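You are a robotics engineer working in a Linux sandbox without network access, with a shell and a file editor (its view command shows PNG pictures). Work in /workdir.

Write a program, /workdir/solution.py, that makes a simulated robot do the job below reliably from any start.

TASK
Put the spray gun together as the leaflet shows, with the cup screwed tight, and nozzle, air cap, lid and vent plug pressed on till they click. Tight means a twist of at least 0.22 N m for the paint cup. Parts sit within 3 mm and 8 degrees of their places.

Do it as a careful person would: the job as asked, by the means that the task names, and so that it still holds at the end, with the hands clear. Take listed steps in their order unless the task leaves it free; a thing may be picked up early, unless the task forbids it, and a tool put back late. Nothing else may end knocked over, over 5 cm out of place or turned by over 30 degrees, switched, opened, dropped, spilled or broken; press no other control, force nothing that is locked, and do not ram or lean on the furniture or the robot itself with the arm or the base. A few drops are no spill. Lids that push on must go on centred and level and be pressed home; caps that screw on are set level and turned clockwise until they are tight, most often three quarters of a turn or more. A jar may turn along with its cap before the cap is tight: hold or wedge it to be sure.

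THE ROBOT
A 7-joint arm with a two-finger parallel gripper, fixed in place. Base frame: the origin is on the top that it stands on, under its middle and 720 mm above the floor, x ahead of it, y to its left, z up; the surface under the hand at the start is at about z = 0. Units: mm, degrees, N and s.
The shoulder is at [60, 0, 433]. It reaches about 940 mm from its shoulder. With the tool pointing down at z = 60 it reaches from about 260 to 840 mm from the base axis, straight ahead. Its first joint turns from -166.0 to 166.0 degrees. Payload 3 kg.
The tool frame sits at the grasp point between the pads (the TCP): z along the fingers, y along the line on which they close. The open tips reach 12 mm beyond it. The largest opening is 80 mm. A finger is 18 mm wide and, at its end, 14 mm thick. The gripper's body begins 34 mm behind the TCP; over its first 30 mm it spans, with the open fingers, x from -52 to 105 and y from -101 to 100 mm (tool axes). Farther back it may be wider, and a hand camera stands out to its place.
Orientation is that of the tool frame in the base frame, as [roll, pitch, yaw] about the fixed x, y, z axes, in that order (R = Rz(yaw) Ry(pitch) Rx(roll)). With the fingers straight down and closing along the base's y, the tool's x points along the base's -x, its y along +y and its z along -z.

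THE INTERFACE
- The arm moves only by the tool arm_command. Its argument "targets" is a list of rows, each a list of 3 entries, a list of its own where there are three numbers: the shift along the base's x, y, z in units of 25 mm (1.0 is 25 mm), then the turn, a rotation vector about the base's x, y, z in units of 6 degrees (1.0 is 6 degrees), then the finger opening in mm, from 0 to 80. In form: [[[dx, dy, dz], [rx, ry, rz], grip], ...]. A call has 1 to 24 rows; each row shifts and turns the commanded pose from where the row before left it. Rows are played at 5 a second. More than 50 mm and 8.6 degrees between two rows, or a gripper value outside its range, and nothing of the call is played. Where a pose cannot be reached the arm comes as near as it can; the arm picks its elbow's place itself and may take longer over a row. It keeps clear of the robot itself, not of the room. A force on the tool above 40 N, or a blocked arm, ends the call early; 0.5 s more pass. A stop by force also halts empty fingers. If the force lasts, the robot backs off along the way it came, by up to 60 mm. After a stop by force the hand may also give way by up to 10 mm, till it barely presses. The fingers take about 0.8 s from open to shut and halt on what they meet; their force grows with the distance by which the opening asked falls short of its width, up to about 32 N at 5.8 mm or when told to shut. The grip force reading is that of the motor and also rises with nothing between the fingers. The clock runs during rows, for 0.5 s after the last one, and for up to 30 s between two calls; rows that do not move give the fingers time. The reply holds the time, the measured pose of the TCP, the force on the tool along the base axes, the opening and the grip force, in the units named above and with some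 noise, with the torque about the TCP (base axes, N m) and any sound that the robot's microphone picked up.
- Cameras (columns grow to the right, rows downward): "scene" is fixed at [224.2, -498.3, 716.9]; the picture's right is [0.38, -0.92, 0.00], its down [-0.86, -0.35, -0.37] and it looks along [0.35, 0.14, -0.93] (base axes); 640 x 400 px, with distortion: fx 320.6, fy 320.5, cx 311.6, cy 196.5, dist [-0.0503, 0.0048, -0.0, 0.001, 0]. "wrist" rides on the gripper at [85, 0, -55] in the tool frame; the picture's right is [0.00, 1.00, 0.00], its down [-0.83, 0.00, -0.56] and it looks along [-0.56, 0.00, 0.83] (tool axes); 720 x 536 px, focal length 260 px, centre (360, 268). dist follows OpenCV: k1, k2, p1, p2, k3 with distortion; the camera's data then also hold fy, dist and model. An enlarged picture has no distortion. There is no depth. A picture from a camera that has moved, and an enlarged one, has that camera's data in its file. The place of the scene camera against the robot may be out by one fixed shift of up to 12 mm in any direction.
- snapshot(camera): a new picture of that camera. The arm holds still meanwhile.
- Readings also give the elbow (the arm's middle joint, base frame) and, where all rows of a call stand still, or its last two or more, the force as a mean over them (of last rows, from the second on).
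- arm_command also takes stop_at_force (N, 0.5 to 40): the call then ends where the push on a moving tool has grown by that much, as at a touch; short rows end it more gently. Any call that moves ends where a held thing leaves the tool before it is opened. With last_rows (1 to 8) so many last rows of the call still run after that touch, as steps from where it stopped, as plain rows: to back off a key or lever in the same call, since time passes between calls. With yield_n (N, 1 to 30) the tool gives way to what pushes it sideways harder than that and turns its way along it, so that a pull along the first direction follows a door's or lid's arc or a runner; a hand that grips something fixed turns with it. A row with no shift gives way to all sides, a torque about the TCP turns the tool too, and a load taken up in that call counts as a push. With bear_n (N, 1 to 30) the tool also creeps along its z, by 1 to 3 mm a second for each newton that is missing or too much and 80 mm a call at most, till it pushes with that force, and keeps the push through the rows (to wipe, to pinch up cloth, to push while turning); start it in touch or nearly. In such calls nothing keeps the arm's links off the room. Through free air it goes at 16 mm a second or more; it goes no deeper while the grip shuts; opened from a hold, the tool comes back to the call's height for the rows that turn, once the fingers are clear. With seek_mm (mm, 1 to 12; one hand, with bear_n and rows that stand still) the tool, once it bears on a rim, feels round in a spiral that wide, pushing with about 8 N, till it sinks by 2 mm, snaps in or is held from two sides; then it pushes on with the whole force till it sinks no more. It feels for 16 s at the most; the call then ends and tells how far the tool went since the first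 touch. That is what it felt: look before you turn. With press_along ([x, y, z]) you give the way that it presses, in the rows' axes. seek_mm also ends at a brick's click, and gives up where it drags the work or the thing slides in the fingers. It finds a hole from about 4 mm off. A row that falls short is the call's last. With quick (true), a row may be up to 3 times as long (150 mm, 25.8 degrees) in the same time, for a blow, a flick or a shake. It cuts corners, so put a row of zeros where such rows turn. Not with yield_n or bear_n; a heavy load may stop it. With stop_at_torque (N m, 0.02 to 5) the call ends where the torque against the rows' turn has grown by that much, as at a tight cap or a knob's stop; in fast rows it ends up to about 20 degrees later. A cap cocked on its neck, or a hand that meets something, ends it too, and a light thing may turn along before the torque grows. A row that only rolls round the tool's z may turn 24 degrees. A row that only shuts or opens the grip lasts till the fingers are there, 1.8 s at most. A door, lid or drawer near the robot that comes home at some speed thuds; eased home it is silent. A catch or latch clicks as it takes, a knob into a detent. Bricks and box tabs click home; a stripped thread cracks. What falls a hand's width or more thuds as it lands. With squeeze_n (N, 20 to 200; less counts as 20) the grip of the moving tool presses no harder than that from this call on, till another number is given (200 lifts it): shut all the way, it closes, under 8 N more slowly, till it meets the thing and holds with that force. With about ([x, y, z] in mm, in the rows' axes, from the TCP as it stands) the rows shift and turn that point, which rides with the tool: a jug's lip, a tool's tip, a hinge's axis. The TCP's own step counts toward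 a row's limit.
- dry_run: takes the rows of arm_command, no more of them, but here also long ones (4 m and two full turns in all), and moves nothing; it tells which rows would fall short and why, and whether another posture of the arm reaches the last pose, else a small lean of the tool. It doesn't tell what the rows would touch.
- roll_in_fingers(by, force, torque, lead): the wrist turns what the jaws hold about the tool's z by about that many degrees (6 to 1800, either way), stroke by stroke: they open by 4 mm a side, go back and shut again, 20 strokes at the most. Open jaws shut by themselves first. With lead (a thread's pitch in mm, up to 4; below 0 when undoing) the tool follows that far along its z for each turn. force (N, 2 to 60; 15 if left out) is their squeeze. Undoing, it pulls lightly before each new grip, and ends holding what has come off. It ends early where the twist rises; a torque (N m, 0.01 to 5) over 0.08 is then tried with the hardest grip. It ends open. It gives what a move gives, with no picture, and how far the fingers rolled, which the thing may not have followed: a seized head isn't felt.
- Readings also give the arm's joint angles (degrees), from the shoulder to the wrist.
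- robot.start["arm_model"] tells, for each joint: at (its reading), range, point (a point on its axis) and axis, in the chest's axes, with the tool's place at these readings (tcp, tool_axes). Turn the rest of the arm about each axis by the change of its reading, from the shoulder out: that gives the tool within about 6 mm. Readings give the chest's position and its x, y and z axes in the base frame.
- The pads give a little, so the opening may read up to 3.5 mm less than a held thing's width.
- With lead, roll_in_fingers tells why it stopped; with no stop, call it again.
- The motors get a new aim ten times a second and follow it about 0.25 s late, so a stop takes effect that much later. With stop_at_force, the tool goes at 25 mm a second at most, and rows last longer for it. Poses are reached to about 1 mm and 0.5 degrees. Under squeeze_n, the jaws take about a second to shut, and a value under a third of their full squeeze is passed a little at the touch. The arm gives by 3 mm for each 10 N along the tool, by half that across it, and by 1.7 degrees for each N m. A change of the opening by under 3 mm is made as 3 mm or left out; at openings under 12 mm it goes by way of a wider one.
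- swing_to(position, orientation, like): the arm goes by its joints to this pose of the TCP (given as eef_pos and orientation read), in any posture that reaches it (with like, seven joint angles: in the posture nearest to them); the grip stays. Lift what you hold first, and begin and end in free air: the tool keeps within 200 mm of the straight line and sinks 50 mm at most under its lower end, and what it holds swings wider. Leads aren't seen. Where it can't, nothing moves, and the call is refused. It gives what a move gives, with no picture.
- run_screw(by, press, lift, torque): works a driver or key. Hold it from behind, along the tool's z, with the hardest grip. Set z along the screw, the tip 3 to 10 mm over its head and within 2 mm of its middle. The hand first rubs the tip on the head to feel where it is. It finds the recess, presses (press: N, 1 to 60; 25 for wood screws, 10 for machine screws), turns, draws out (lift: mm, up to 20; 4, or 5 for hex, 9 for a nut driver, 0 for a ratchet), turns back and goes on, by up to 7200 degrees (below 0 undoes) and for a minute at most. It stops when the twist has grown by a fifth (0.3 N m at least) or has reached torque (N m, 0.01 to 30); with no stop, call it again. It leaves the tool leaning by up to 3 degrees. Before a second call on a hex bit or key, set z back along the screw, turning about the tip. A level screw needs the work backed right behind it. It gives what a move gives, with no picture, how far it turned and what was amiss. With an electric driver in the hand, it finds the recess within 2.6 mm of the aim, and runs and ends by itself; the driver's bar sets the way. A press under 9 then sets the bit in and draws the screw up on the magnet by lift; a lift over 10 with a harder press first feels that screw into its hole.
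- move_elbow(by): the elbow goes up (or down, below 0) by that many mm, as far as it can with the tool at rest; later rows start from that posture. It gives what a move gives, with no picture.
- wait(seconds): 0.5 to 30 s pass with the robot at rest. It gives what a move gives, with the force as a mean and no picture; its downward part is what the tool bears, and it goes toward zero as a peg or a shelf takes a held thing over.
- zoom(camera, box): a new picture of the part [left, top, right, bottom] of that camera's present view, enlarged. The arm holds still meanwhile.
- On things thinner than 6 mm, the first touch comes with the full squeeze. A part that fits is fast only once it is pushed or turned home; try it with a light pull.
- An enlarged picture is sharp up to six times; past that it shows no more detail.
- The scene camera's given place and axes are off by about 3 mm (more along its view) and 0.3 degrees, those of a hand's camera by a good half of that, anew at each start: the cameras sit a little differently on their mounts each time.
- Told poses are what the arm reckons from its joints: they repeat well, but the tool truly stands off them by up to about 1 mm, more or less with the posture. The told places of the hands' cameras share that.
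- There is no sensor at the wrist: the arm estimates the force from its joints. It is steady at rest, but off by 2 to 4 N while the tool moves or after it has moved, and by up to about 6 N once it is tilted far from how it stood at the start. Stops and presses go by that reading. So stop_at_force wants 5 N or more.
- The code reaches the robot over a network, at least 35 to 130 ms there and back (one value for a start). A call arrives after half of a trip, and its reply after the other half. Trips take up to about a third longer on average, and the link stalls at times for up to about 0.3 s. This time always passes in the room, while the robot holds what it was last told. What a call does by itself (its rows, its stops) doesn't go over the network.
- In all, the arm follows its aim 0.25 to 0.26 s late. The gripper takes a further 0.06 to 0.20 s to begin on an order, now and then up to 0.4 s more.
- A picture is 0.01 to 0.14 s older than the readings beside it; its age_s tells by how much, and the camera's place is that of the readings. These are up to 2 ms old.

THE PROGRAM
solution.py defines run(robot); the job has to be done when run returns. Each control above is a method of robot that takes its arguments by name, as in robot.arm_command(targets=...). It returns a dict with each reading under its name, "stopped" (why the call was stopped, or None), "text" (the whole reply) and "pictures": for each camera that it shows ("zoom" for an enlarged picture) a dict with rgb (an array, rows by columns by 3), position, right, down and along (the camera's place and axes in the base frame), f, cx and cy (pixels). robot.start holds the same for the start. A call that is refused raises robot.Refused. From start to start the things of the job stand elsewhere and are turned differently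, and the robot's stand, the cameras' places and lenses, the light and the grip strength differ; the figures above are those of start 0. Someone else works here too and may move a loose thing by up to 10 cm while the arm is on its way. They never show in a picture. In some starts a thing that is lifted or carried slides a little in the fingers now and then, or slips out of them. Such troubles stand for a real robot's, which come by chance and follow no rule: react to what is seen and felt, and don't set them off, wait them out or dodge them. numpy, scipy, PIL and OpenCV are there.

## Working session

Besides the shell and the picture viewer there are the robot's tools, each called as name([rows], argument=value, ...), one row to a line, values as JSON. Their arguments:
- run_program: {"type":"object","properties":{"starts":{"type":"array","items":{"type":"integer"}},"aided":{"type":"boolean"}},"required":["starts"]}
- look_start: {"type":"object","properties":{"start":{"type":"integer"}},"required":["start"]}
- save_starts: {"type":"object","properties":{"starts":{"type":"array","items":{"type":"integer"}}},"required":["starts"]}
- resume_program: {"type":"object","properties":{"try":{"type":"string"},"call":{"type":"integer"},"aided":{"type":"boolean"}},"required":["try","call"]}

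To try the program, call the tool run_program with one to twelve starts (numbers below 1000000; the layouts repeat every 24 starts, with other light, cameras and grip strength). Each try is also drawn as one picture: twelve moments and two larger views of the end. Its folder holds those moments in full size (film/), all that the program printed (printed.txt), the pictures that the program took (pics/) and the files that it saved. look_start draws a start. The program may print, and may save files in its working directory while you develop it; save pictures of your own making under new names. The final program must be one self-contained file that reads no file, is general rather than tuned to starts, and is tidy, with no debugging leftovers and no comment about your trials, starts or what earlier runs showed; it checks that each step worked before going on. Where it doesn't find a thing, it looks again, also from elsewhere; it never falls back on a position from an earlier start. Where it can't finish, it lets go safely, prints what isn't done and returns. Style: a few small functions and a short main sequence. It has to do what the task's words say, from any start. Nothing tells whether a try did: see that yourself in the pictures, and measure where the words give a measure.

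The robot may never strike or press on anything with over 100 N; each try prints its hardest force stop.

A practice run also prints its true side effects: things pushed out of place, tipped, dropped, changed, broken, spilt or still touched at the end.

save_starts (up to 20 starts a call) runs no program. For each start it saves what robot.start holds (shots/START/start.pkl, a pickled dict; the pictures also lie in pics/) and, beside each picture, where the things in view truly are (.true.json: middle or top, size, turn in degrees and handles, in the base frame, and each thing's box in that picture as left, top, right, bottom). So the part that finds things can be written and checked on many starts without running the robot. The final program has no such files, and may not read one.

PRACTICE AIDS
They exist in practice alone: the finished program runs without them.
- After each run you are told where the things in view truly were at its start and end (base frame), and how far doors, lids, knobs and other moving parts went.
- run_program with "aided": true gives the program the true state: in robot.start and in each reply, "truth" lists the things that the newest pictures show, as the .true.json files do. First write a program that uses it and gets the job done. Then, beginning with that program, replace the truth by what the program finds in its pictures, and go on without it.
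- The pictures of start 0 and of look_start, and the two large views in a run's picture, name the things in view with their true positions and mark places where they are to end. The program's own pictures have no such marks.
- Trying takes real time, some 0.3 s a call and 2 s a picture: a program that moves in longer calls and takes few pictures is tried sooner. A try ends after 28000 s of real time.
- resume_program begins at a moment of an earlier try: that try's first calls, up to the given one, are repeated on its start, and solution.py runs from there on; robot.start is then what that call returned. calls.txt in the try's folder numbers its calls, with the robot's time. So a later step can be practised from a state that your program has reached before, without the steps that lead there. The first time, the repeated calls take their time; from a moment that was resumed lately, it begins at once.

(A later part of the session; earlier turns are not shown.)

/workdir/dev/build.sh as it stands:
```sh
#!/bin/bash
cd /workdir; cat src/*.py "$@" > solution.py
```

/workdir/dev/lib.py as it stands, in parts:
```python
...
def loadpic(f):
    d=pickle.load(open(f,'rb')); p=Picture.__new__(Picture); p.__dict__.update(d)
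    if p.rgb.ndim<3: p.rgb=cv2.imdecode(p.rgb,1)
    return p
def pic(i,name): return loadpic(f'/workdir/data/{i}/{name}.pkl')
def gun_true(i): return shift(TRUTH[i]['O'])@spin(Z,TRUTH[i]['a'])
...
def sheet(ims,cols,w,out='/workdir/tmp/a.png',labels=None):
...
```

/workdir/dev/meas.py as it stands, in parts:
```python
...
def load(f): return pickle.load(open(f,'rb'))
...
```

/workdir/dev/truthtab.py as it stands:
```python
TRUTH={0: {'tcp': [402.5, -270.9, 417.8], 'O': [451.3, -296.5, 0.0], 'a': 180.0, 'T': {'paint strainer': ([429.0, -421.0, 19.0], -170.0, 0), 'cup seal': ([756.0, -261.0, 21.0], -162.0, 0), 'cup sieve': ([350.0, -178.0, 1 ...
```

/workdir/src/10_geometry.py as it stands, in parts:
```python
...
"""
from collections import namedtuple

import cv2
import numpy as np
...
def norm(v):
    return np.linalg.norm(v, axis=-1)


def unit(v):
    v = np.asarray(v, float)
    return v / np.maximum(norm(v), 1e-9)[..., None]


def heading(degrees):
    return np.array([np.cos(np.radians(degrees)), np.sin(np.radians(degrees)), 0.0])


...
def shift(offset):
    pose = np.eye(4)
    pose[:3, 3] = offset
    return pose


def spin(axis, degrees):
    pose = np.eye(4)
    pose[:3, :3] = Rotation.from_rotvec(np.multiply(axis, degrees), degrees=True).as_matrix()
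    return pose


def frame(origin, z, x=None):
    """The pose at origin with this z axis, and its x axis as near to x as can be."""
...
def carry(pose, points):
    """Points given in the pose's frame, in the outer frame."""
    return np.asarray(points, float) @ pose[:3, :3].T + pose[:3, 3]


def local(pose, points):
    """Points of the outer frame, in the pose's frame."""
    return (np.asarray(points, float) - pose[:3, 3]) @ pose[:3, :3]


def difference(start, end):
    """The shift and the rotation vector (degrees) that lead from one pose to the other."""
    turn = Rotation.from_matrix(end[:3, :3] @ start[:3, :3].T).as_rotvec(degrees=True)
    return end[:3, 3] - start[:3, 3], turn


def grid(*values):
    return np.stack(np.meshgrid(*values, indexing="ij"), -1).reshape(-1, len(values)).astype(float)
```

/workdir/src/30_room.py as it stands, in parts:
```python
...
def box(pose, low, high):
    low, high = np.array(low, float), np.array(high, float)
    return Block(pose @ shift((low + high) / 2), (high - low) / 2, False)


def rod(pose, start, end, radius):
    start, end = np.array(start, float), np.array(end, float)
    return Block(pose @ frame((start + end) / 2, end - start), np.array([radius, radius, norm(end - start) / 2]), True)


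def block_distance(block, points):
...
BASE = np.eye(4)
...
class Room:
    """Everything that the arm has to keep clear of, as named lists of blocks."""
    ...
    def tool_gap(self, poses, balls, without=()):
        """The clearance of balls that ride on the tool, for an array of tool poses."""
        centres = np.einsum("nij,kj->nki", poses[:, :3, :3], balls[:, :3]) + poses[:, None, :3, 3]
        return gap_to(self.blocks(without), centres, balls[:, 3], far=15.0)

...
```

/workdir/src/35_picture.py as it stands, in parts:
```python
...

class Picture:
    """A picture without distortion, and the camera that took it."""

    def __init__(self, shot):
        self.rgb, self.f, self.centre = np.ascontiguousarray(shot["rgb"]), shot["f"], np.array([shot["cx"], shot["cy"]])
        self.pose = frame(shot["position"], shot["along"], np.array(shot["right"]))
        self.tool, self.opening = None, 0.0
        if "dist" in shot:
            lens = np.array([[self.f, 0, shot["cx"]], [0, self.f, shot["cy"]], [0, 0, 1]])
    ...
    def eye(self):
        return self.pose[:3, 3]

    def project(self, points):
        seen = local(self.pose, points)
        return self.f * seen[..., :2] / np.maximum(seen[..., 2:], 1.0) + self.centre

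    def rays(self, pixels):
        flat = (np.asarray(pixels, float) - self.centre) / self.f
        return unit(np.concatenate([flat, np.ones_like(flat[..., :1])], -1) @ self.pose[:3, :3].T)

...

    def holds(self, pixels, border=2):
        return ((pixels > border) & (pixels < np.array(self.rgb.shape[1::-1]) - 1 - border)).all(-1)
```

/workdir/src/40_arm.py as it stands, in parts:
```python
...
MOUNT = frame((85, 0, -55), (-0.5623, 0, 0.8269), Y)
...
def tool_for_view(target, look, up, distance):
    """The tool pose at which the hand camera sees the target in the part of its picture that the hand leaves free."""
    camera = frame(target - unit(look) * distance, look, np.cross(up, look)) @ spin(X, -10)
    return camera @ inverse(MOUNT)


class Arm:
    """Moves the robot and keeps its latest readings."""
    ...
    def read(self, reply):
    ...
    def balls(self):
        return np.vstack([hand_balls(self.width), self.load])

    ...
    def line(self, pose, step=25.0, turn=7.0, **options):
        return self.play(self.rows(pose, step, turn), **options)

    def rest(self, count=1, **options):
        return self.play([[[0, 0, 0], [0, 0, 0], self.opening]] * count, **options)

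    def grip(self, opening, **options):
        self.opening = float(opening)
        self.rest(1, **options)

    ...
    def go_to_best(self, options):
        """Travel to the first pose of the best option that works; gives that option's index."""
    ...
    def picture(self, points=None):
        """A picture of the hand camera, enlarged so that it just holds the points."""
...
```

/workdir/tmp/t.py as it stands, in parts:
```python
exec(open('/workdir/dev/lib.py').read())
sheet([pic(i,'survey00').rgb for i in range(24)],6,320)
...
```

View /workdir/tmp/b.png

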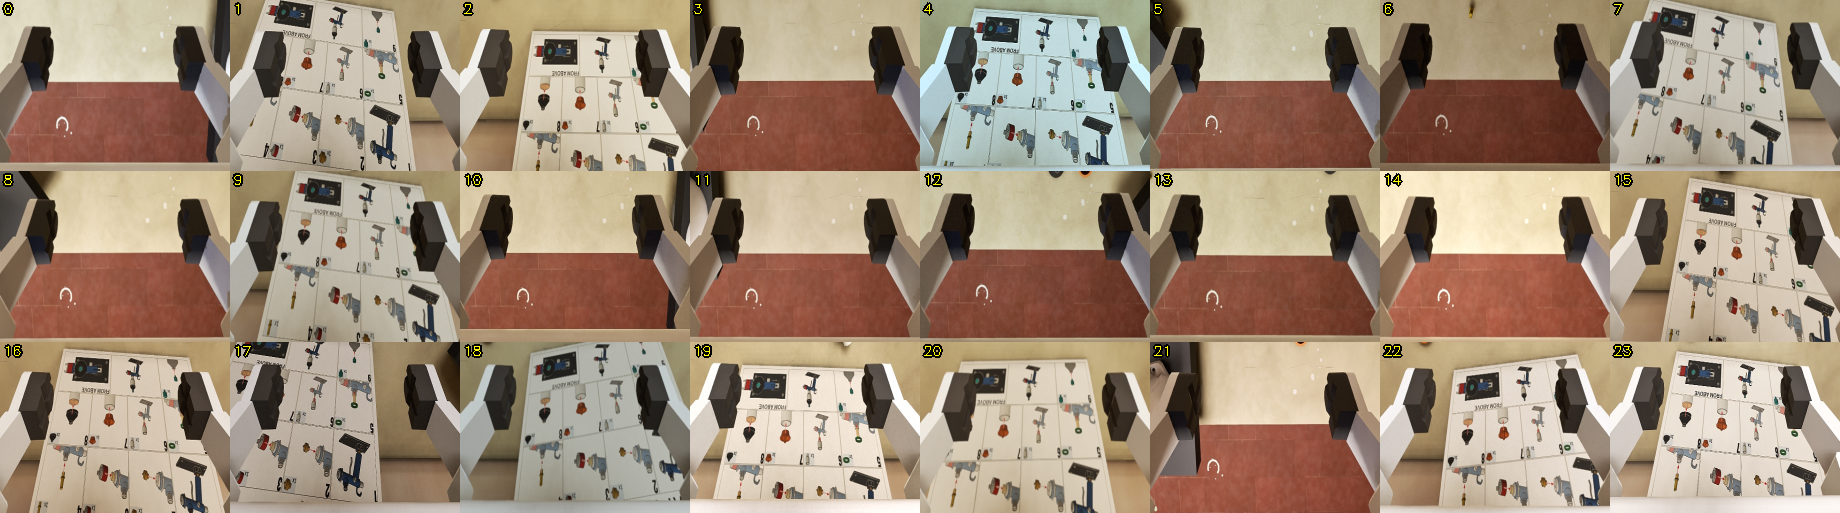

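```bash
cd /workdir; cat > tmp/v1.py <<'E'
exec(open('/workdir/dev/lib.py').read())
ims=[]
for n in ['f80l','f80r','f40','f14']:
    d=pickle.load(open(f'/workdir/runs/007_start4/{n}.pkl','rb')); print(n,{k:v for k,v in d.items() if k!='rgb'})
    im=(255*(d['rgb']/255.)**0.6).astype(np.uint8).copy()
    for x in range(0,720,50): cv2.line(im,(x,0),(x,6),(255,0,0)); cv2.putText(im,str(x),(x,18),0,0.35,(255,0,0))
    for y in range(0,536,50): cv2.line(im,(0,y),(6,y),(255,0,0)); cv2.putText(im,str(y),(8,y+4),0,0.35,(255,0,0))
    ims.append(im)
sheet(ims,2,720,labels=['']*4)
E
python3 tmp/v1.py
```

```text
f80l {'position': array([ 353.1, -208.3,  394.7]), 'right': array([-0.01,  1.  , -0.  ]), 'down': array([0.83, 0.01, 0.56]), 'along': array([ 0.56,  0.  , -0.83]), 'f': 1545.9, 'cx': 1074.7, 'cy': -250.1, 'age_s': 0.029, 'tcp': array([ 438.6, -207.8,  340.1]), 'R': array([[-1.  , -0.01,  0.  ],
       [-0.01,  1.  , -0.  ],
       [ 0.  , -0.  , -1.  ]])}
f80r {'position': array([ 353.1, -208.3,  394.7]), 'right': array([-0.01,  1.  , -0.  ]), 'down': array([0.83, 0.01, 0.56]), 'along': array([ 0.56,  0.  , -0.83]), 'f': 1545.9, 'cx': -354.7, 'cy': -250.1, 'age_s': 0.023, 'tcp': array([ 438.6, -207.8,  340.1]), 'R': array([[-1.  , -0.01,  0.  ],
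       [-0.01,  1.  , -0.  ],
       [ 0.  , -0.  , -1.  ]])}
f40 {'position': array([ 353.1, -208.3,  394.7]), 'right': array([-0.01,  1.  , -0.  ]), 'down': array([0.83, 0.01, 0.56]), 'along': array([ 0.56,  0.  , -0.83]), 'f': 1038.3, 'cx': 360.0, 'cy': -128.0, 'age_s': 0.044, 'tcp': array([ 438.5, -208. ,  340.1]), 'R': array([[-1.  , -0.01,  0.  ],
       [-0.01,  1.  , -0.  ],
       [ 0.  , -0.  , -1.  ]])}
f14 {'position': array([ 353.1, -208.3,  394.6]), 'right': array([-0.01,  1.  , -0.  ]), 'down': array([0.83, 0.01, 0.56]), 'along': array([ 0.56,  0.  , -0.83]), 'f': 1038.3, 'cx': 360.0, 'cy': -128.0, 'age_s': 0.027, 'tcp': array([ 438.5, -208. ,  340. ]), 'R': array([[-1.  , -0.01,  0.  ],
       [-0.01,  1.  , -0.  ],
       [ 0.  , -0.  , -1.  ]])}
```

View /workdir/tmp/a.png

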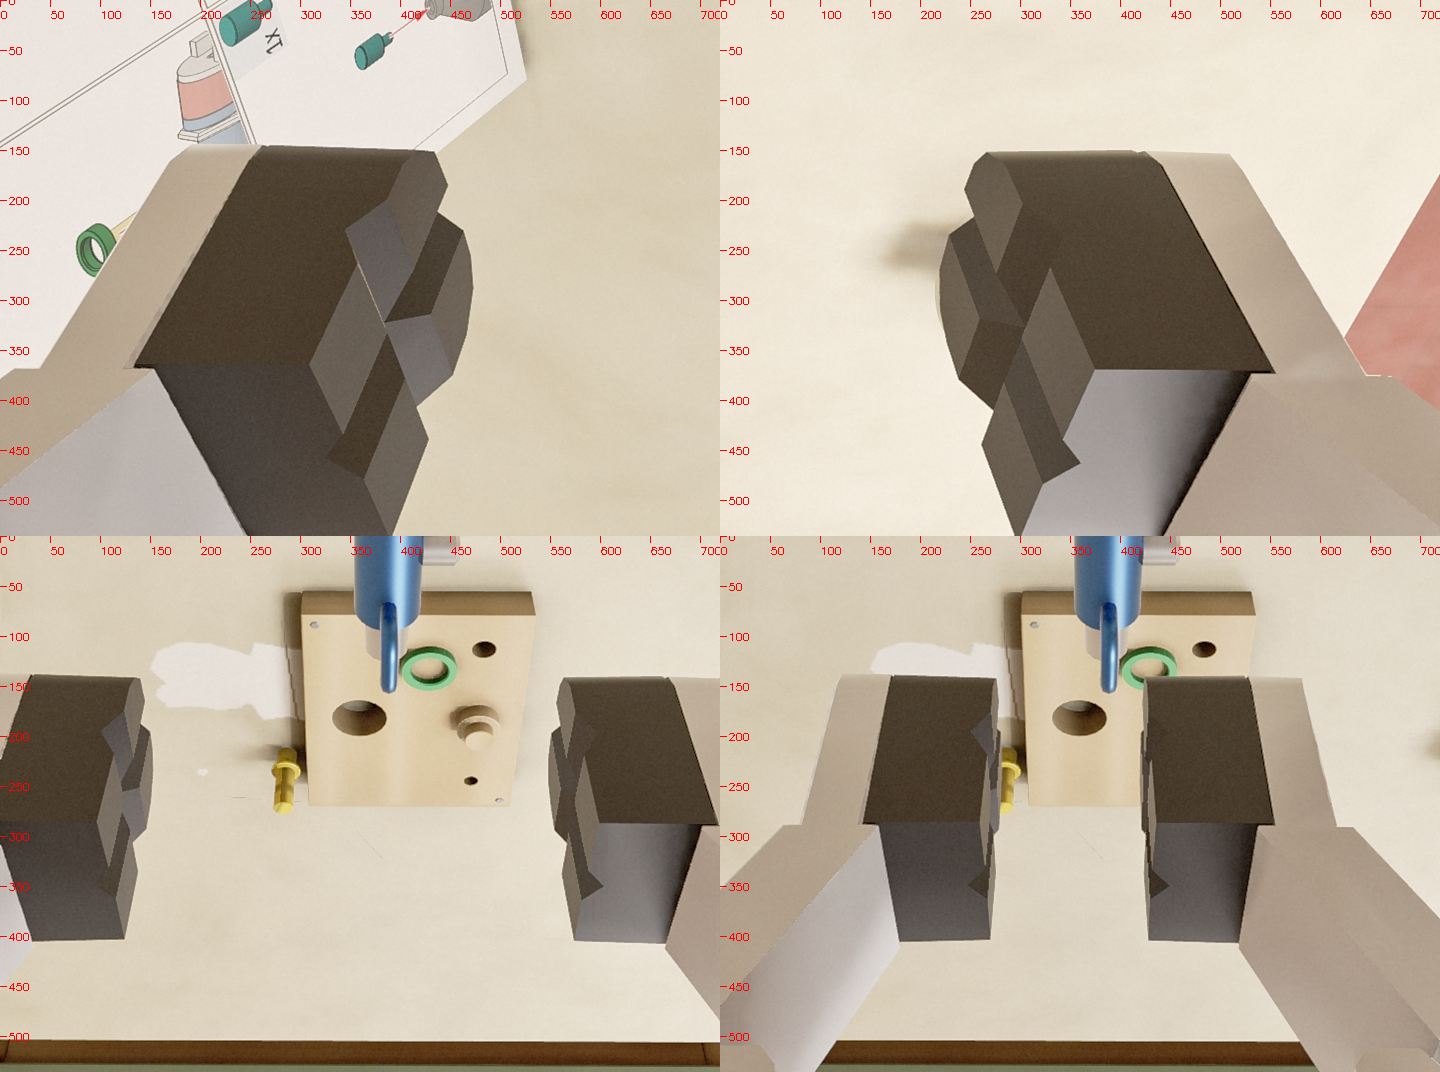

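```bash
cd /workdir; cat > src/36_shapes.py <<'E'
# ---------------------------------------------------------------- shapes, and fitting them to pictures

class Lathe:
    """A solid of revolution about the z axis of its pose, given by the (radius, height) corners of its outline."""

    CELL = 0.1

    def __init__(self, outline, pose=BASE):
        self.outline, self.pose = np.array(outline, float), pose
        self.low = self.outline[:, 1].min() - 1
        corners = (self.outline - [0, self.low]) / self.CELL
        self.section = np.zeros(corners.max(0).astype(int)[::-1] + 10, np.uint8)
        cv2.fillPoly(self.section, [corners.round().astype(np.int32)], 1)
        self.section = cv2.erode(self.section, np.ones((3, 3), np.uint8)) > 0

    def contains(self, points):
        p = local(self.pose, points)
        rows = np.clip((p[..., 2] - self.low) / self.CELL, 0, self.section.shape[0] - 1).astype(int)
        columns = np.minimum(np.hypot(p[..., 0], p[..., 1]) / self.CELL, self.section.shape[1] - 1).astype(int)
        return self.section[rows, columns]

    def edges(self, eye):
        """Points on the circles at the corners and on the limbs seen from the eye, and their tangents."""
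        x, y, z = local(self.pose, eye)
        points, tangents = [], []
        for radius, height in self.outline[self.outline[:, 0] > 0]:
            angles = np.linspace(0, 2 * np.pi, 12 + 4 * int(radius / 1.3 + 0.37), endpoint=False)
            points.append(np.column_stack([radius * np.cos(angles), radius * np.sin(angles), 0 * angles + height]))
            tangents.append(np.column_stack([-np.sin(angles), np.cos(angles), 0 * angles]))
        for (r0, h0), (r1, h1) in zip(self.outline, self.outline[1:]):
            cosine = (r0 + (r1 - r0) * (z - h0) / (h1 - h0)) / np.hypot(x, y) if h1 - h0 > 1.7 else 1
            if abs(cosine) < 1:
                for angle in np.arctan2(y, x) + np.array([-1, 1]) * np.arccos(cosine):
                    ends = np.array([[r * np.cos(angle), r * np.sin(angle), h] for r, h in ((r0, h0), (r1, h1))])
                    points.append(np.linspace(*ends, int((h1 - h0) / 1.3 + 0.37) + 2)[1:-1])
                    tangents.append(np.tile(unit(ends[1] - ends[0]), (len(points[-1]), 1)))
        return carry(self.pose, np.vstack(points)), np.vstack(tangents) @ self.pose[:3, :3].T


class Shape:
    """A rigid thing: lathes and straight edges that can be seen, and blocks that only hide them."""

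    def __init__(self, lathes=(), lines=(), blocks=()):
        self.lathes, self.lines, self.blocks = lathes, np.array(lines, float), blocks

    def contains(self, points):
        inside = np.zeros(points.shape[:-1], bool)
        for lathe in self.lathes:
            inside |= lathe.contains(points)
        for block in self.blocks:
            inside |= block_distance(block, points.reshape(-1, 3)).reshape(inside.shape) < 0
        return inside

    def edges(self, eye):
        """The points and tangents of the edges that the eye can see."""
        found = [lathe.edges(eye) for lathe in self.lathes]
        found += [(np.linspace(a, b, 10), np.tile(unit(b - a), (10, 1))) for a, b in self.lines]
        points, tangents = (np.vstack(column) for column in zip(*found))
        sight = points[:, None] + unit(eye - points)[:, None] * np.cumsum(np.linspace(0.3, 3.0, 60))[:, None]
        seen = ~self.contains(sight).any(1)
        return points[seen], tangents[seen]


def edge_evidence(picture, shape, pose, reach, covers):
    """Look across each visible edge of the shape for steps in colour, up to reach mm away.

    Gives how each edge point moves across its edge with the pose, and the offsets (mm) and strengths of the steps.
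    """
    points, tangents = shape.edges(local(pose, picture.eye))
    points, tangents = carry(pose, points), tangents @ pose[:3, :3].T
    pixels = picture.project(points)
    run = picture.project(points + 0.1 * tangents) - pixels
    scale = picture.f / norm(points - picture.eye)
    keep = picture.holds(pixels, 4) & (norm(run) > 0.03 * scale) & ~picture.hidden(points, covers)
    points, pixels, run, scale = points[keep], pixels[keep], unit(run[keep]), scale[keep]
    if not len(points):
        return np.zeros((0, 6)), np.zeros((0, 3)), np.zeros((0, 3)), scale
    across = run[:, ::-1] * [1, -1]
    half = int(reach * scale.mean()) + 4
    spots = (pixels[:, None, None] + np.arange(-half, half + 1)[:, None, None] * across[:, None, None]
             + np.linspace(-1, 1, 5)[:, None] * np.clip(0.4 * scale, 1, 3)[:, None, None, None] * run[:, None, None])
    spots = spots.reshape(len(points), -1, 2).astype(np.float32)
    colours = cv2.remap(picture.smooth, spots, None, cv2.INTER_LINEAR, borderMode=cv2.BORDER_REPLICATE)
    colours = colours.reshape(len(points), -1, 5, 3).mean(2)
    steps = norm(colours[:, 2:] - colours[:, :-2])
    before, here, after = steps[:, :-2], steps[:, 1:-1], steps[:, 2:]
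    peaks = np.where((here > before) & (here >= after), here, 0)
    offsets = np.arange(2 - half, half - 1) + 0.5 * (after - before) / np.maximum(2 * here - before - after, 1e-6)
    best = np.argsort(-peaks, axis=1)[:, :3]
    offsets, peaks = np.take_along_axis(offsets, best, 1), np.take_along_axis(peaks, best, 1)
    slopes = np.column_stack([((picture.project(points + 0.1 * axis) - pixels) * across).sum(1) for axis in (X, Y, Z)])
    slopes /= 0.1 * scale[:, None]
    slopes = np.hstack([slopes, np.radians(np.cross(points - pose[:3, 3], slopes))])
    return slopes, offsets / scale[:, None], peaks ** 2 / (peaks ** 2 + 8.0 ** 2), scale


def fit(shape, guess, pictures, slack, reach=3.0, covers=()):
    """The pose near the guess at which the shape's edges lie on those in the pictures, and the share that do.

    slack is how far the guess may be off: along the base's x, y, z in mm, then about them in degrees.
    """
    pose, prior, share = guess, np.diag(1 / np.square(np.array(slack, float))), 0.0
    for width in reach * np.array([1, 0.6, 0.35, 0.2, 0.1]):
        evidence = [edge_evidence(picture, shape, pose, max(1.5 * width, 0.8), covers) for picture in pictures]
        slopes, offsets, strengths, scales = (np.concatenate(column) for column in zip(*evidence))
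        if len(slopes) < 12:
            return pose, 0.0
        sigma = np.maximum(0.5 * width, np.hypot(0.12, 0.6 / scales))[:, None]
        gone, step = np.concatenate(difference(guess, pose)), np.zeros(6)
        for _ in range(5):
            votes = strengths * np.exp(-0.5 * ((offsets - (slopes @ step)[:, None]) / sigma) ** 2)
            weights = votes / (votes.sum(1, keepdims=True) + 0.15) / sigma ** 2 / 10
            step = np.linalg.solve(slopes.T * weights.sum(1) @ slopes + prior,
                                   slopes.T @ (weights * offsets).sum(1) - prior @ gone)
        pose = shift(pose[:3, 3] + step[:3]) @ spin(step[3:], 1) @ shift(-pose[:3, 3]) @ pose
        misses = (offsets - (slopes @ step)[:, None]) / np.hypot(0.25, 0.8 / scales)[:, None]
        share = (strengths * np.exp(-0.5 * misses ** 2)).max(1).mean()
    return pose, share


E
python3 - <<'E'
s=open('/workdir/src/35_picture.py').read()
s=s.replace('''    def holds(self''','''    @cached_property
    def smooth(self):
        return cv2.GaussianBlur(16 * np.sqrt(self.rgb.astype(np.float32) + 4), (0, 0), 1.0)

    def hidden(self, points, covers=()):
        """Which points lie behind the robot's own hand or behind one of the blocks."""
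        hidden = np.zeros(len(points), bool)
        if self.tool is not None:
            covers = list(covers) + hand_blocks(self.tool, self.opening)
        for block in covers:
            start, ends = local(block.pose, self.eye), local(block.pose, points)
            with np.errstate(divide="ignore", invalid="ignore"):
                times = (np.array([-block.half, block.half])[:, None] - start) / (ends - start)
            enter, leave = times.min(0).max(1), times.max(0).min(1)
            hidden |= (enter < leave) & (leave > 0) & (enter < 1)
        return hidden

    def holds(self''')
s=s.replace('''class Picture:''','''def hand_blocks(tool, opening):
    """The parts of the hand that its camera sees."""
    blocks = [box(tool, (-22, -105, -100), (22, 105, -33))]
    for side in (BASE, spin(Z, 180)):
        finger = tool @ side @ shift((0, opening / 2, 0))
        blocks += [box(finger, (-9.4, -0.3, -7.6), (9.4, 15.5, 12.4)),
                   box(finger @ shift((0, 9, -7)) @ spin(X, 25), (-11.5, -1, -40), (11.5, 11, 4))]
    return blocks


class Picture:''')
open('/workdir/src/35_picture.py','w').write(s)
s=open('/workdir/src/10_geometry.py').read()
s=s.replace('from collections import namedtuple\n','from collections import namedtuple\nfrom functools import cached_property\n')
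open('/workdir/src/10_geometry.py','w').write(s)
E
cat >> dev/lib.py <<'E'
def overlay(p,items,covers=(),gamma=1.0,up=1):
    im=(255*(p.rgb/255.)**gamma).astype(np.uint8).copy()
    if up>1: im=cv2.resize(im,None,fx=up,fy=up,interpolation=cv2.INTER_CUBIC)
    for k,(shape,pose) in enumerate(items):
        P,T=shape.edges(local(pose,p.eye)); P=carry(pose,P); ok=~p.hidden(P,covers)
        for (x,y) in (p.project(P[ok])+0.5)*up-0.5:
            if abs(x)<5000 and abs(y)<5000: cv2.circle(im,(int(x*16),int(y*16)),20,[(255,0,255),(0,255,0),(0,255,255)][k%3],-1,cv2.LINE_AA,4)
    return im
E
cat > tmp/v1.py <<'E'
exec(open('/workdir/dev/lib.py').read())
ALONG=frame((0,0,125),X,Y)
GUN=Shape([Lathe([(0,-100),(8,-100),(8,-81),(12,-81),(12,24),(17,24),(17,38),(13.5,38),(13.5,46),(5.5,46),(5.5,30),(0,30)],ALONG),
  Lathe([(0,125),(14,125),(14,144),(9.5,144),(9.5,160),(6,160),(6,135),(0,135)])],
  blocks=[rod(BASE,(23.5,0,125),(30.5,0,125),21.5),box(BASE,(-92,-4,135),(-58,4,162)),box(BASE,(-75,-11,60),(-42,11,118)),rod(BASE,(-49,0,125),(-49,-26,125),8)])
ims=[]
for i in (5,0):
  ps=[pic(i,f'gun{k}') for k in range(3)]
  for p in ps:
    t=time.time(); G,s=fit(GUN,gun_true(i),[p],(5,5,3,0.1,0.1,3),5); print(i,s,np.concatenate(difference(gun_true(i),G)),time.time()-t)
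    ims.append(overlay(p,[(GUN,G)]))
sheet(ims,3,660)
E
python3 tmp/v1.py
```

```text
5 0.6483417175351011 [ 0.78  0.37 -0.57  0.01  0.   -0.12] 0.1451430320739746
5 0.602680269890243 [ 3.61  1.15 -3.67 -0.05 -0.02 -0.02] 0.13207459449768066
5 0.6803697885661459 [ 4.76 -2.86 -4.85 -0.   -0.01 -0.34] 0.1304783821105957
0 0.6286970910049894 [-0.43 -0.23 -2.97 -0.   -0.02  0.19] 0.13042473793029785
0 0.579563359421111 [ 0.96 -2.22 -2.19  0.02  0.01  0.22] 0.13397550582885742
0 0.5611916210205439 [-1.36 -5.45 -5.3   0.01  0.04  0.21] 0.13129377365112305
```

View /workdir/tmp/a.png

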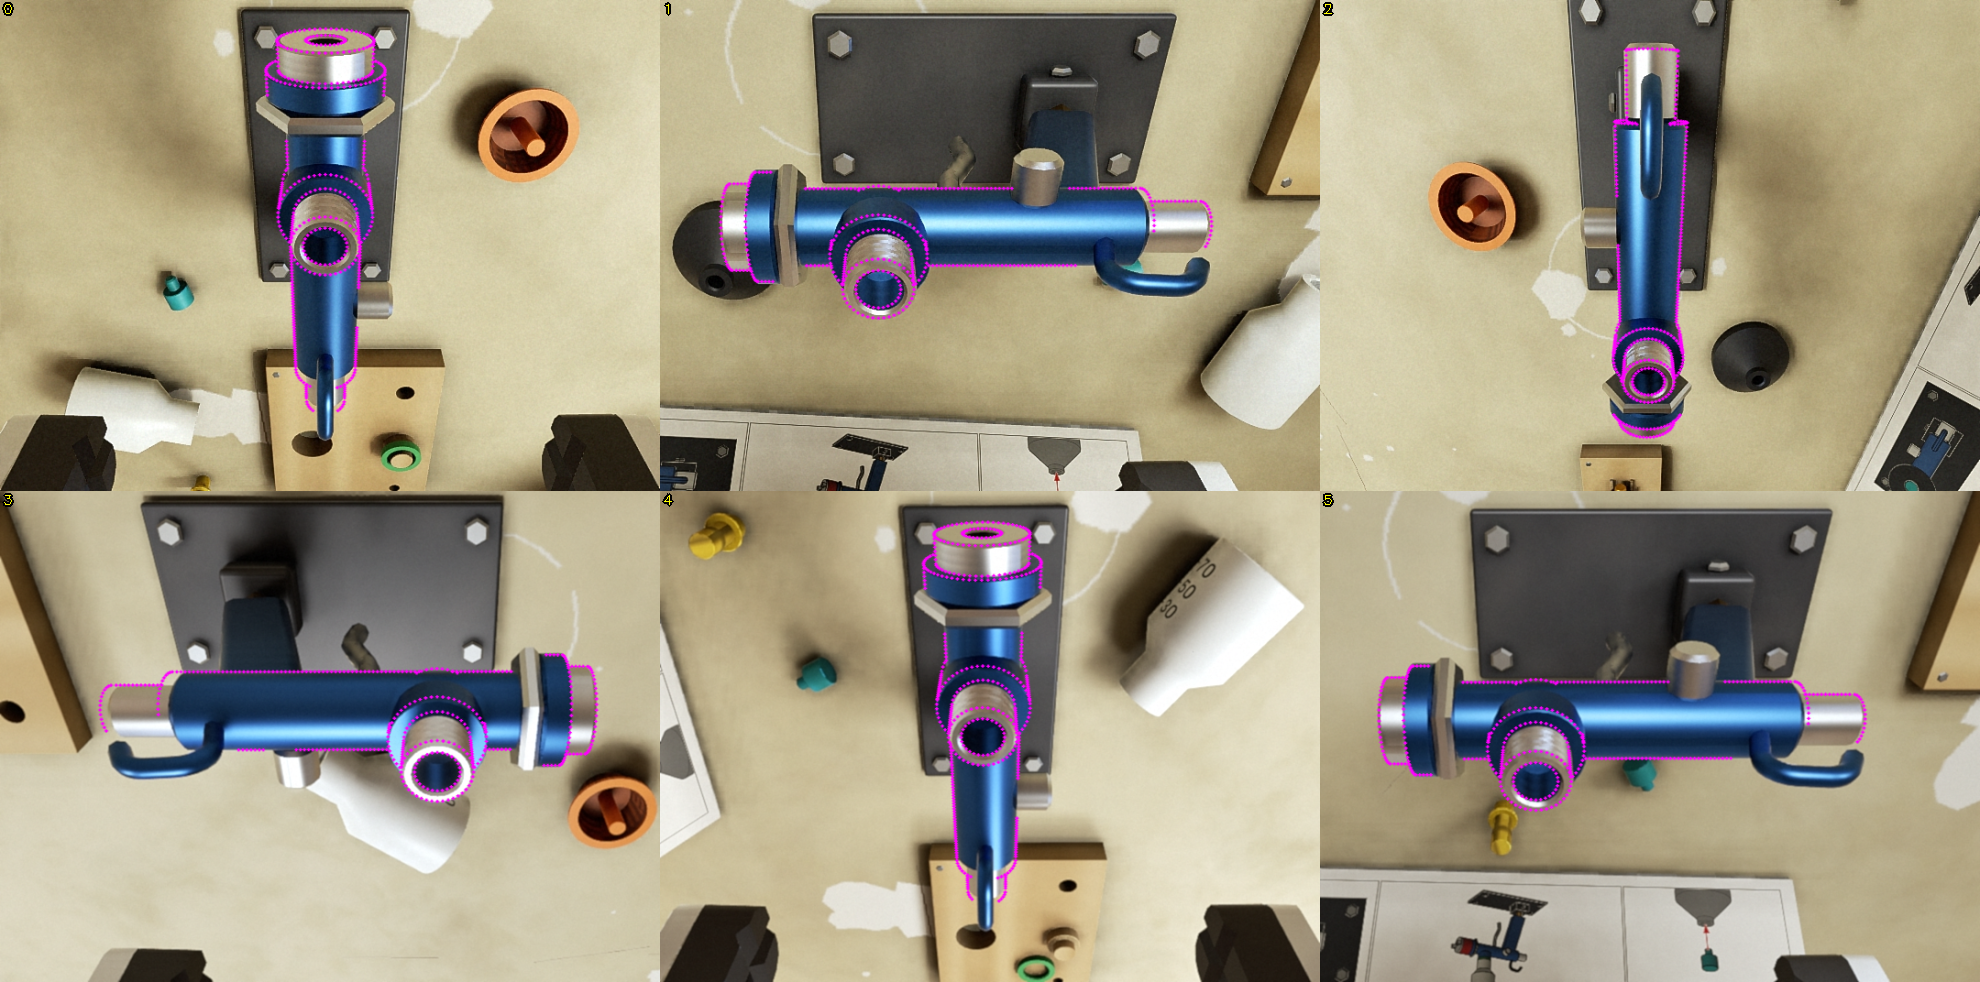

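```bash
cd /workdir; cat > dev/collect2.py <<'E'
import pickle
def keep(name,p,**kw):
    d={k:v for k,v in p.__dict__.items() if k!='smooth'}; d['rgb']=cv2.imencode('.png',d['rgb'])[1]; d.update(kw); pickle.dump(d,open(name+'.pkl','wb'))
def run(robot):
    cap=[t for t in robot.start['truth'] if t['name'] in('cup lid','paint cup','cup seal')]
    lay=min(TRUTH,key=lambda i:sum(norm(np.array(TRUTH[i]['T'][t['name']][0])-t['centre']) for t in cap)); D=TRUTH[lay]; print('layout',lay)
    G=shift(D['O'])@spin(Z,D['a'])
    room=Room(robot.start['pictures']['scene']['position']); arm=Arm(robot,room)
    room.things['bench']=[box(G,(-2000,440,0),(2000,900,2000)),box(G,(-110,-30,0),(50,30,165)),box(G,(-450,-280,0),(450,200,52)),
        box(G@shift((0,135,0))@spin(X,-27),(-320,0,0),(320,200,300))]
    def view(target,d,look):
        opts=[(abs(k)*0.5,[tool_for_view(target,spin(Z,k*10)[:3,:3]@look,heading(az),d)]) for az in range(0,360,20) for k in (-1,0,1)]
        ok=room.tool_gap(np.array([o[1][0] for o in opts]),arm.balls())>10
        arm.go_to_best([o for o,k in zip(opts,ok) if k]); arm.rest(2)
    P=frame(carry(G,(100,-200,130)),-Z,G[:3,0])
    arm.go_to_best([(0,[P@spin(Z,a)]) for a in range(0,360,45)])
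    for k,w in enumerate((80,56,36,14)):
        arm.grip(w); arm.rest(3); ws=[]
        for j in range(3): arm.rest(); ws.append(arm.width)
        print(w,ws); arm.width=np.mean(ws)
        keep(f'fing{k}',arm.picture(carry(arm.pose,grid([-10,10],[-w/2-12,w/2+12],[-8,13]))),lay=lay)
    arm.grip(80)
    P=frame(carry(G,(0,0,215)),-Z,G[:3,0])
    opts=[(0,[P@spin(Z,a+b) for b in range(-120,121,30)]) for a in (0,90,180,270)]
    i=arm.go_to_best(opts); n=0; box_=carry(G,grid([-100,50],[-18,18],[110,162]))
    for b in (0,3,5,8):
        arm.line(opts[i][1][b],turn=8); arm.rest(2); keep(f'gun{n}',arm.picture(box_)); n+=1
    for d,el in [((-1,0,0),20),((0,1,0),20),((-1,1,0),45),((1,1,0),30),((-1,-0.5,0),50),((0,-1,0),60)]:
        look=G[:3,:3]@unit(d)*np.cos(np.radians(el))-Z*np.sin(np.radians(el))
        try: view(carry(G,(0,0,135)),170,look)
        except Trouble as e: print(d,e); continue
        keep(f'gun{n}',arm.picture(box_)); n+=1
E
dev/build.sh dev/truthtab.py dev/collect2.py; ls runs | tail -1
```

```text
011_start47
```

run_program(starts=[48,50,51,53,55,57,58,60], aided=true)

```text
start 48: the program ran to its end; ended at 86 s after 72 calls; force stops 0; side effects: none; picture: runs/012_start48/film.png
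truly, at the start (base frame, mm): paint strainer middle [429.0, -421.0, 19.0], turned -170.0 degrees; cup seal middle [756.0, -261.0, 21.0], turned -162.0 degrees; cup sieve middle [350.0, -178.0, 16.0], turned 41.0 degrees; fluid nozzle middle [237.0, -277.0, 28.0], turned -90.0 degrees; air cap middle [161.0, -278.0, 35.0], turned 0.0 degrees; paint cup middle [479.0, -192.0, 24.0], turned -36.0 degrees; cup lid middle [88.0, -389.0, 18.0], turned -118.0 degrees; vent plug middle [508.0, -394.0, 8.0], turned -63.0 degrees; spray gun leaflet middle [399.0, -564.0, 133.0], turned 178.0 degrees
truly, at the end (base frame, mm): paint strainer middle [429.0, -421.0, 19.0], turned -170.0 degrees; cup seal middle [756.0, -261.0, 21.0], turned -162.0 degrees; cup sieve middle [350.0, -178.0, 16.0], turned 41.0 degrees; fluid nozzle middle [237.0, -277.0, 28.0], turned -90.0 degrees; air cap middle [161.0, -278.0, 35.0], turned 0.0 degrees; paint cup middle [479.0, -192.0, 24.0], turned -36.0 degrees; cup lid middle [88.0, -389.0, 18.0], turned -118.0 degrees; vent plug middle [508.0, -394.0, 8.0], turned -63.0 degrees; spray gun leaflet middle [399.0, -564.0, 133.0], turned 178.0 degrees
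layout 0
80 [80.0, 80.0, 80.0]
56 [56.0, 56.0, 56.0]
36 [36.0, 36.0, 36.0]
14 [14.0, 14.0, 14.0]

start 50: the program ran to its end; ended at 82 s after 70 calls; force stops 0; side effects: none; picture: runs/012_start50/film.png
truly, at the start (base frame, mm): paint strainer middle [623.0, 392.0, 19.0], turned 113.0 degrees; cup seal middle [681.0, 337.0, 29.0], turned -135.0 degrees; cup sieve middle [414.0, 68.0, 16.0], turned -171.0 degrees; fluid nozzle middle [364.0, -29.0, 28.0], turned -45.0 degrees; air cap middle [310.0, -83.0, 35.0], turned 45.0 degrees; paint cup middle [595.0, 267.0, 24.0], turned -24.0 degrees; cup lid middle [437.0, -163.0, 18.0], turned -120.0 degrees; vent plug middle [418.0, 178.0, 8.0], turned 150.0 degrees
truly, at the end (base frame, mm): paint strainer middle [623.0, 392.0, 19.0], turned 113.0 degrees; cup seal middle [681.0, 337.0, 29.0], turned -135.0 degrees; cup sieve middle [414.0, 68.0, 16.0], turned -171.0 degrees; fluid nozzle middle [364.0, -29.0, 28.0], turned -45.0 degrees; air cap middle [310.0, -83.0, 35.0], turned 45.0 degrees; paint cup middle [595.0, 267.0, 24.0], turned -24.0 degrees; cup lid middle [437.0, -163.0, 18.0], turned -120.0 degrees; vent plug middle [418.0, 178.0, 8.0], turned 150.0 degrees; spray gun leaflet middle [809.0, -78.0, 133.0], turned -135.0 degrees
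layout 2
80 [80.0, 80.0, 80.0]
56 [56.0, 56.0, 56.0]
36 [36.0, 36.0, 36.0]
14 [14.0, 14.0, 14.0]

start 51: the program ran to its end; ended at 75 s after 67 calls; force stops 0; side effects: none; picture: runs/012_start51/film.png
truly, at the start (base frame, mm): paint strainer middle [405.0, 463.0, 19.0], turned -1.0 degrees; cup seal middle [228.0, 262.0, 21.0], turned -2.0 degrees; cup sieve middle [641.0, 137.0, 16.0], turned 41.0 degrees; fluid nozzle middle [663.0, 277.0, 28.0], turned 90.0 degrees; air cap middle [740.0, 278.0, 35.0], turned 180.0 degrees; paint cup middle [368.0, 138.0, 24.0], turned -164.0 degrees; cup lid middle [493.0, 409.0, 18.0], turned -134.0 degrees; vent plug middle [212.0, 414.0, 8.0], turned -109.0 degrees; spray gun leaflet middle [359.0, 620.0, 133.0], turned 0.0 degrees
truly, at the end (base frame, mm): paint strainer middle [405.0, 463.0, 19.0], turned -1.0 degrees; cup seal middle [228.0, 262.0, 21.0], turned -2.0 degrees; cup sieve middle [641.0, 137.0, 16.0], turned 41.0 degrees; fluid nozzle middle [663.0, 277.0, 28.0], turned 90.0 degrees; air cap middle [740.0, 278.0, 35.0], turned 180.0 degrees; paint cup middle [368.0, 138.0, 24.0], turned -164.0 degrees; cup lid middle [493.0, 409.0, 18.0], turned -134.0 degrees; vent plug middle [212.0, 414.0, 8.0], turned -109.0 degrees; spray gun leaflet middle [359.0, 620.0, 133.0], turned 0.0 degrees
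layout 3
80 [80.1, 80.1, 80.1]
56 [56.0, 56.0, 56.0]
36 [36.1, 36.1, 36.1]
14 [14.0, 14.0, 14.0]

start 53: the program ran to its end; ended at 78 s after 69 calls; force stops 0; side effects: none; picture: runs/012_start53/film.png
truly, at the start (base frame, mm): paint strainer middle [362.0, 204.0, 19.0], turned 109.0 degrees; cup seal middle [299.0, 45.0, 29.0], turned -45.0 degrees; cup sieve middle [438.0, -160.0, 16.0], turned -112.0 degrees; fluid nozzle middle [665.0, -273.0, 28.0], turned 45.0 degrees; air cap middle [720.0, -326.0, 35.0], turned 135.0 degrees; paint cup middle [460.0, 147.0, 24.0], turned -150.0 degrees; cup lid middle [644.0, -110.0, 18.0], turned 179.0 degrees; vent plug middle [500.0, 53.0, 8.0], turned -30.0 degrees
truly, at the end (base frame, mm): paint strainer middle [362.0, 204.0, 19.0], turned 109.0 degrees; cup seal middle [299.0, 45.0, 29.0], turned -45.0 degrees; cup sieve middle [438.0, -160.0, 16.0], turned -112.0 degrees; fluid nozzle middle [665.0, -273.0, 28.0], turned 45.0 degrees; air cap middle [720.0, -326.0, 35.0], turned 135.0 degrees; paint cup middle [460.0, 147.0, 24.0], turned -150.0 degrees; cup lid middle [644.0, -110.0, 18.0], turned 179.0 degrees; vent plug middle [500.0, 53.0, 8.0], turned -30.0 degrees; spray gun leaflet middle [772.0, 76.0, 133.0], turned -49.0 degrees
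layout 5
80 [80.0, 80.0, 80.0]
56 [56.0, 56.0, 56.0]
36 [36.0, 36.0, 36.0]
14 [14.1, 14.1, 14.1]

start 55: the program ran to its end; ended at 76 s after 67 calls; force stops 0; side effects: none; picture: runs/012_start55/film.png
truly, at the start (base frame, mm): paint strainer middle [406.0, 561.0, 19.0], turned 10.0 degrees; cup seal middle [243.0, 798.0, 25.0], turned -95.0 degrees; cup sieve middle [163.0, 563.0, 16.0], turned -102.0 degrees; fluid nozzle middle [278.0, 337.0, 28.0], turned 0.0 degrees; air cap middle [278.0, 260.0, 35.0], turned 90.0 degrees; paint cup middle [205.0, 452.0, 24.0], turned -161.0 degrees; cup lid middle [363.0, 151.0, 18.0], turned 158.0 degrees; vent plug middle [343.0, 708.0, 8.0], turned 172.0 degrees; spray gun leaflet middle [585.0, 497.0, 133.0], turned -98.0 degrees
truly, at the end (base frame, mm): paint strainer middle [406.0, 561.0, 19.0], turned 10.0 degrees; cup seal middle [243.0, 798.0, 25.0], turned -95.0 degrees; cup sieve middle [163.0, 563.0, 16.0], turned -102.0 degrees; fluid nozzle middle [278.0, 337.0, 28.0], turned 0.0 degrees; air cap middle [278.0, 260.0, 35.0], turned 90.0 degrees; paint cup middle [205.0, 452.0, 24.0], turned -161.0 degrees; cup lid middle [363.0, 151.0, 18.0], turned 158.0 degrees; vent plug middle [343.0, 708.0, 8.0], turned 172.0 degrees; spray gun leaflet middle [585.0, 497.0, 133.0], turned -98.0 degrees
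layout 7
80 [80.0, 80.0, 80.0]
56 [55.9, 55.9, 55.9]
36 [36.0, 36.0, 36.0]
14 [13.9, 13.9, 13.9]

start 57: the program ran to its end; ended at 84 s after 69 calls; force stops 0; side effects: none; picture: runs/012_start57/film.png
truly, at the start (base frame, mm): paint strainer middle [373.0, 461.0, 19.0], turned -107.0 degrees; cup seal middle [243.0, 775.0, 21.0], turned -80.0 degrees; cup sieve middle [297.0, 420.0, 16.0], turned -98.0 degrees; fluid nozzle middle [278.0, 337.0, 28.0], turned 0.0 degrees; air cap middle [278.0, 260.0, 35.0], turned 90.0 degrees; paint cup middle [410.0, 591.0, 24.0], turned 75.0 degrees; cup lid middle [134.0, 542.0, 18.0], turned 105.0 degrees; vent plug middle [283.0, 713.0, 8.0], turned -146.0 degrees; spray gun leaflet middle [575.0, 585.0, 133.0], turned -95.0 degrees
truly, at the end (base frame, mm): paint strainer middle [373.0, 461.0, 19.0], turned -107.0 degrees; cup seal middle [243.0, 775.0, 21.0], turned -80.0 degrees; cup sieve middle [297.0, 420.0, 16.0], turned -98.0 degrees; fluid nozzle middle [278.0, 337.0, 28.0], turned 0.0 degrees; air cap middle [278.0, 260.0, 35.0], turned 90.0 degrees; paint cup middle [410.0, 591.0, 24.0], turned 75.0 degrees; cup lid middle [134.0, 542.0, 18.0], turned 105.0 degrees; vent plug middle [283.0, 713.0, 8.0], turned -146.0 degrees; spray gun leaflet middle [575.0, 585.0, 133.0], turned -95.0 degrees
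layout 9
80 [80.1, 80.1, 80.1]
56 [56.1, 56.1, 56.1]
36 [36.0, 36.0, 36.0]
14 [14.1, 14.1, 14.1]

start 58: the program ran to its end; ended at 84 s after 68 calls; force stops 0; side effects: none; picture: runs/012_start58/film.png
truly, at the start (base frame, mm): paint strainer middle [444.0, -173.0, 19.0], turned -111.0 degrees; cup seal middle [759.0, -253.0, 21.0], turned -158.0 degrees; cup sieve middle [127.0, -485.0, 16.0], turned 135.0 degrees; fluid nozzle middle [237.0, -277.0, 28.0], turned -90.0 degrees; air cap middle [161.0, -278.0, 35.0], turned 0.0 degrees; paint cup middle [592.0, -180.0, 24.0], turned 111.0 degrees; cup lid middle [85.0, -349.0, 18.0], turned -15.0 degrees; vent plug middle [529.0, -372.0, 8.0], turned 29.0 degrees
truly, at the end (base frame, mm): paint strainer middle [444.0, -173.0, 19.0], turned -111.0 degrees; cup seal middle [759.0, -253.0, 21.0], turned -158.0 degrees; cup sieve middle [127.0, -485.0, 16.0], turned 135.0 degrees; fluid nozzle middle [237.0, -277.0, 28.0], turned -90.0 degrees; air cap middle [161.0, -278.0, 35.0], turned 0.0 degrees; paint cup middle [592.0, -180.0, 24.0], turned 111.0 degrees; cup lid middle [85.0, -349.0, 18.0], turned -15.0 degrees; vent plug middle [529.0, -372.0, 8.0], turned 29.0 degrees; spray gun leaflet middle [491.0, -528.0, 133.0], turned 175.0 degrees
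layout 10
80 [80.0, 80.0, 80.0]
56 [56.0, 56.0, 56.0]
36 [36.0, 36.0, 36.0]
14 [14.0, 14.0, 14.0]

start 60: the program ran to its end; ended at 94 s after 74 calls; force stops 0; side effects: none; picture: runs/012_start60/film.png
truly, at the start (base frame, mm): paint strainer middle [709.0, 519.0, 19.0], turned -112.0 degrees; cup seal middle [652.0, 375.0, 21.0], turned -125.0 degrees; cup sieve middle [273.0, 204.0, 16.0], turned 164.0 degrees; fluid nozzle middle [364.0, 42.0, 28.0], turned -45.0 degrees; air cap middle [310.0, -12.0, 35.0], turned 45.0 degrees; paint cup middle [591.0, 106.0, 24.0], turned 57.0 degrees; cup lid middle [337.0, 271.0, 18.0], turned 56.0 degrees; vent plug middle [767.0, 305.0, 8.0], turned 70.0 degrees
truly, at the end (base frame, mm): paint strainer middle [709.0, 519.0, 19.0], turned -112.0 degrees; cup seal middle [652.0, 375.0, 21.0], turned -125.0 degrees; cup sieve middle [273.0, 204.0, 16.0], turned 164.0 degrees; fluid nozzle middle [364.0, 42.0, 28.0], turned -45.0 degrees; air cap middle [310.0, -12.0, 35.0], turned 45.0 degrees; paint cup middle [591.0, 106.0, 24.0], turned 57.0 degrees; cup lid middle [337.0, 271.0, 18.0], turned 56.0 degrees; vent plug middle [767.0, 305.0, 8.0], turned 70.0 degrees; spray gun leaflet middle [807.0, 73.0, 133.0], turned -136.0 degrees
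layout 12
80 [80.1, 80.1, 80.1]
56 [56.1, 56.1, 56.1]
36 [36.1, 36.1, 36.1]
14 [14.1, 14.1, 14.1]
```

```bash
cd /workdir; cat > tmp/v1.py <<'E'
exec(open('/workdir/dev/lib.py').read())
R='/workdir/runs/012_start53/'
ims=[(255*(loadpic(R+f'gun{k}.pkl').rgb/255.)**0.8).astype(np.uint8) for k in range(4,10) if os.path.exists(R+f'gun{k}.pkl')]
sheet(ims,3,660)
def ld(n): 
    d=pickle.load(open(f'/workdir/runs/007_start4/{n}.pkl','rb')); p=Picture(d); p.pose=MOUNT.copy(); return p
P={80:ld('f80l'),40:ld('f40'),14:ld('f14'),-80:ld('f80r'),-40:ld('f40'),-14:ld('f14')}
V={'V1':{80:(262,146),40:(33,139),14:(171,139)},'V2':{80:(435,152),40:(135,143),14:(274,142)},'V3':{80:(134,367),14:(143,287)},'V4':{80:(309,365),40:(97,287),14:(253,287)},
'V5':{40:(32,404),14:(180,405)},'V6':{40:(124,402),14:(271,402)},'V7':{80:(428,440),40:(137,335)},'V8':{80:(155,369),14:(158,289)},'V9':{80:(243,160),14:(168,148)},
'r2':{-80:(267,153),-40:(564,142),-14:(428,141)},'r3':{-80:(555,372),-14:(554,288)},'r4':{-80:(374,369),-40:(600,287),-14:(437,287)},'r5':{-40:(665,407),-14:(519,407)},'r6':{-40:(574,404),-14:(428,404)}}
for n,o in V.items():
    A=np.zeros((3,3));b=np.zeros(3)
    for w,px in o.items():
        r=P[w].rays(px); M=np.eye(3)-np.outer(r,r); A+=M; b+=M@(P[w].eye+[0,w/2,0])
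    print(n,np.linalg.solve(A,b))
E
python3 tmp/v1.py
```

```text
V1 [ 10.68 -10.37  10.47]
V2 [ 7.41 -1.39 12.9 ]
V3 [ 11.28 -10.26  -5.26]
V4 [10.06 -1.51 -4.4 ]
V5 [-4.9  -8.8  -5.92]
V6 [-5.39 -0.87 -5.43]
V7 [-6.52 -1.11  1.61]
V8 [11.35 -9.03 -5.45]
V9 [ 11.93 -10.28   8.32]
r2 [ 8.83 -0.64 11.71]
r3 [11.47  8.37 -5.58]
r4 [10.78 -0.82 -4.97]
r5 [-6.38  7.16 -5.34]
r6 [-6.16 -0.95 -5.19]
```

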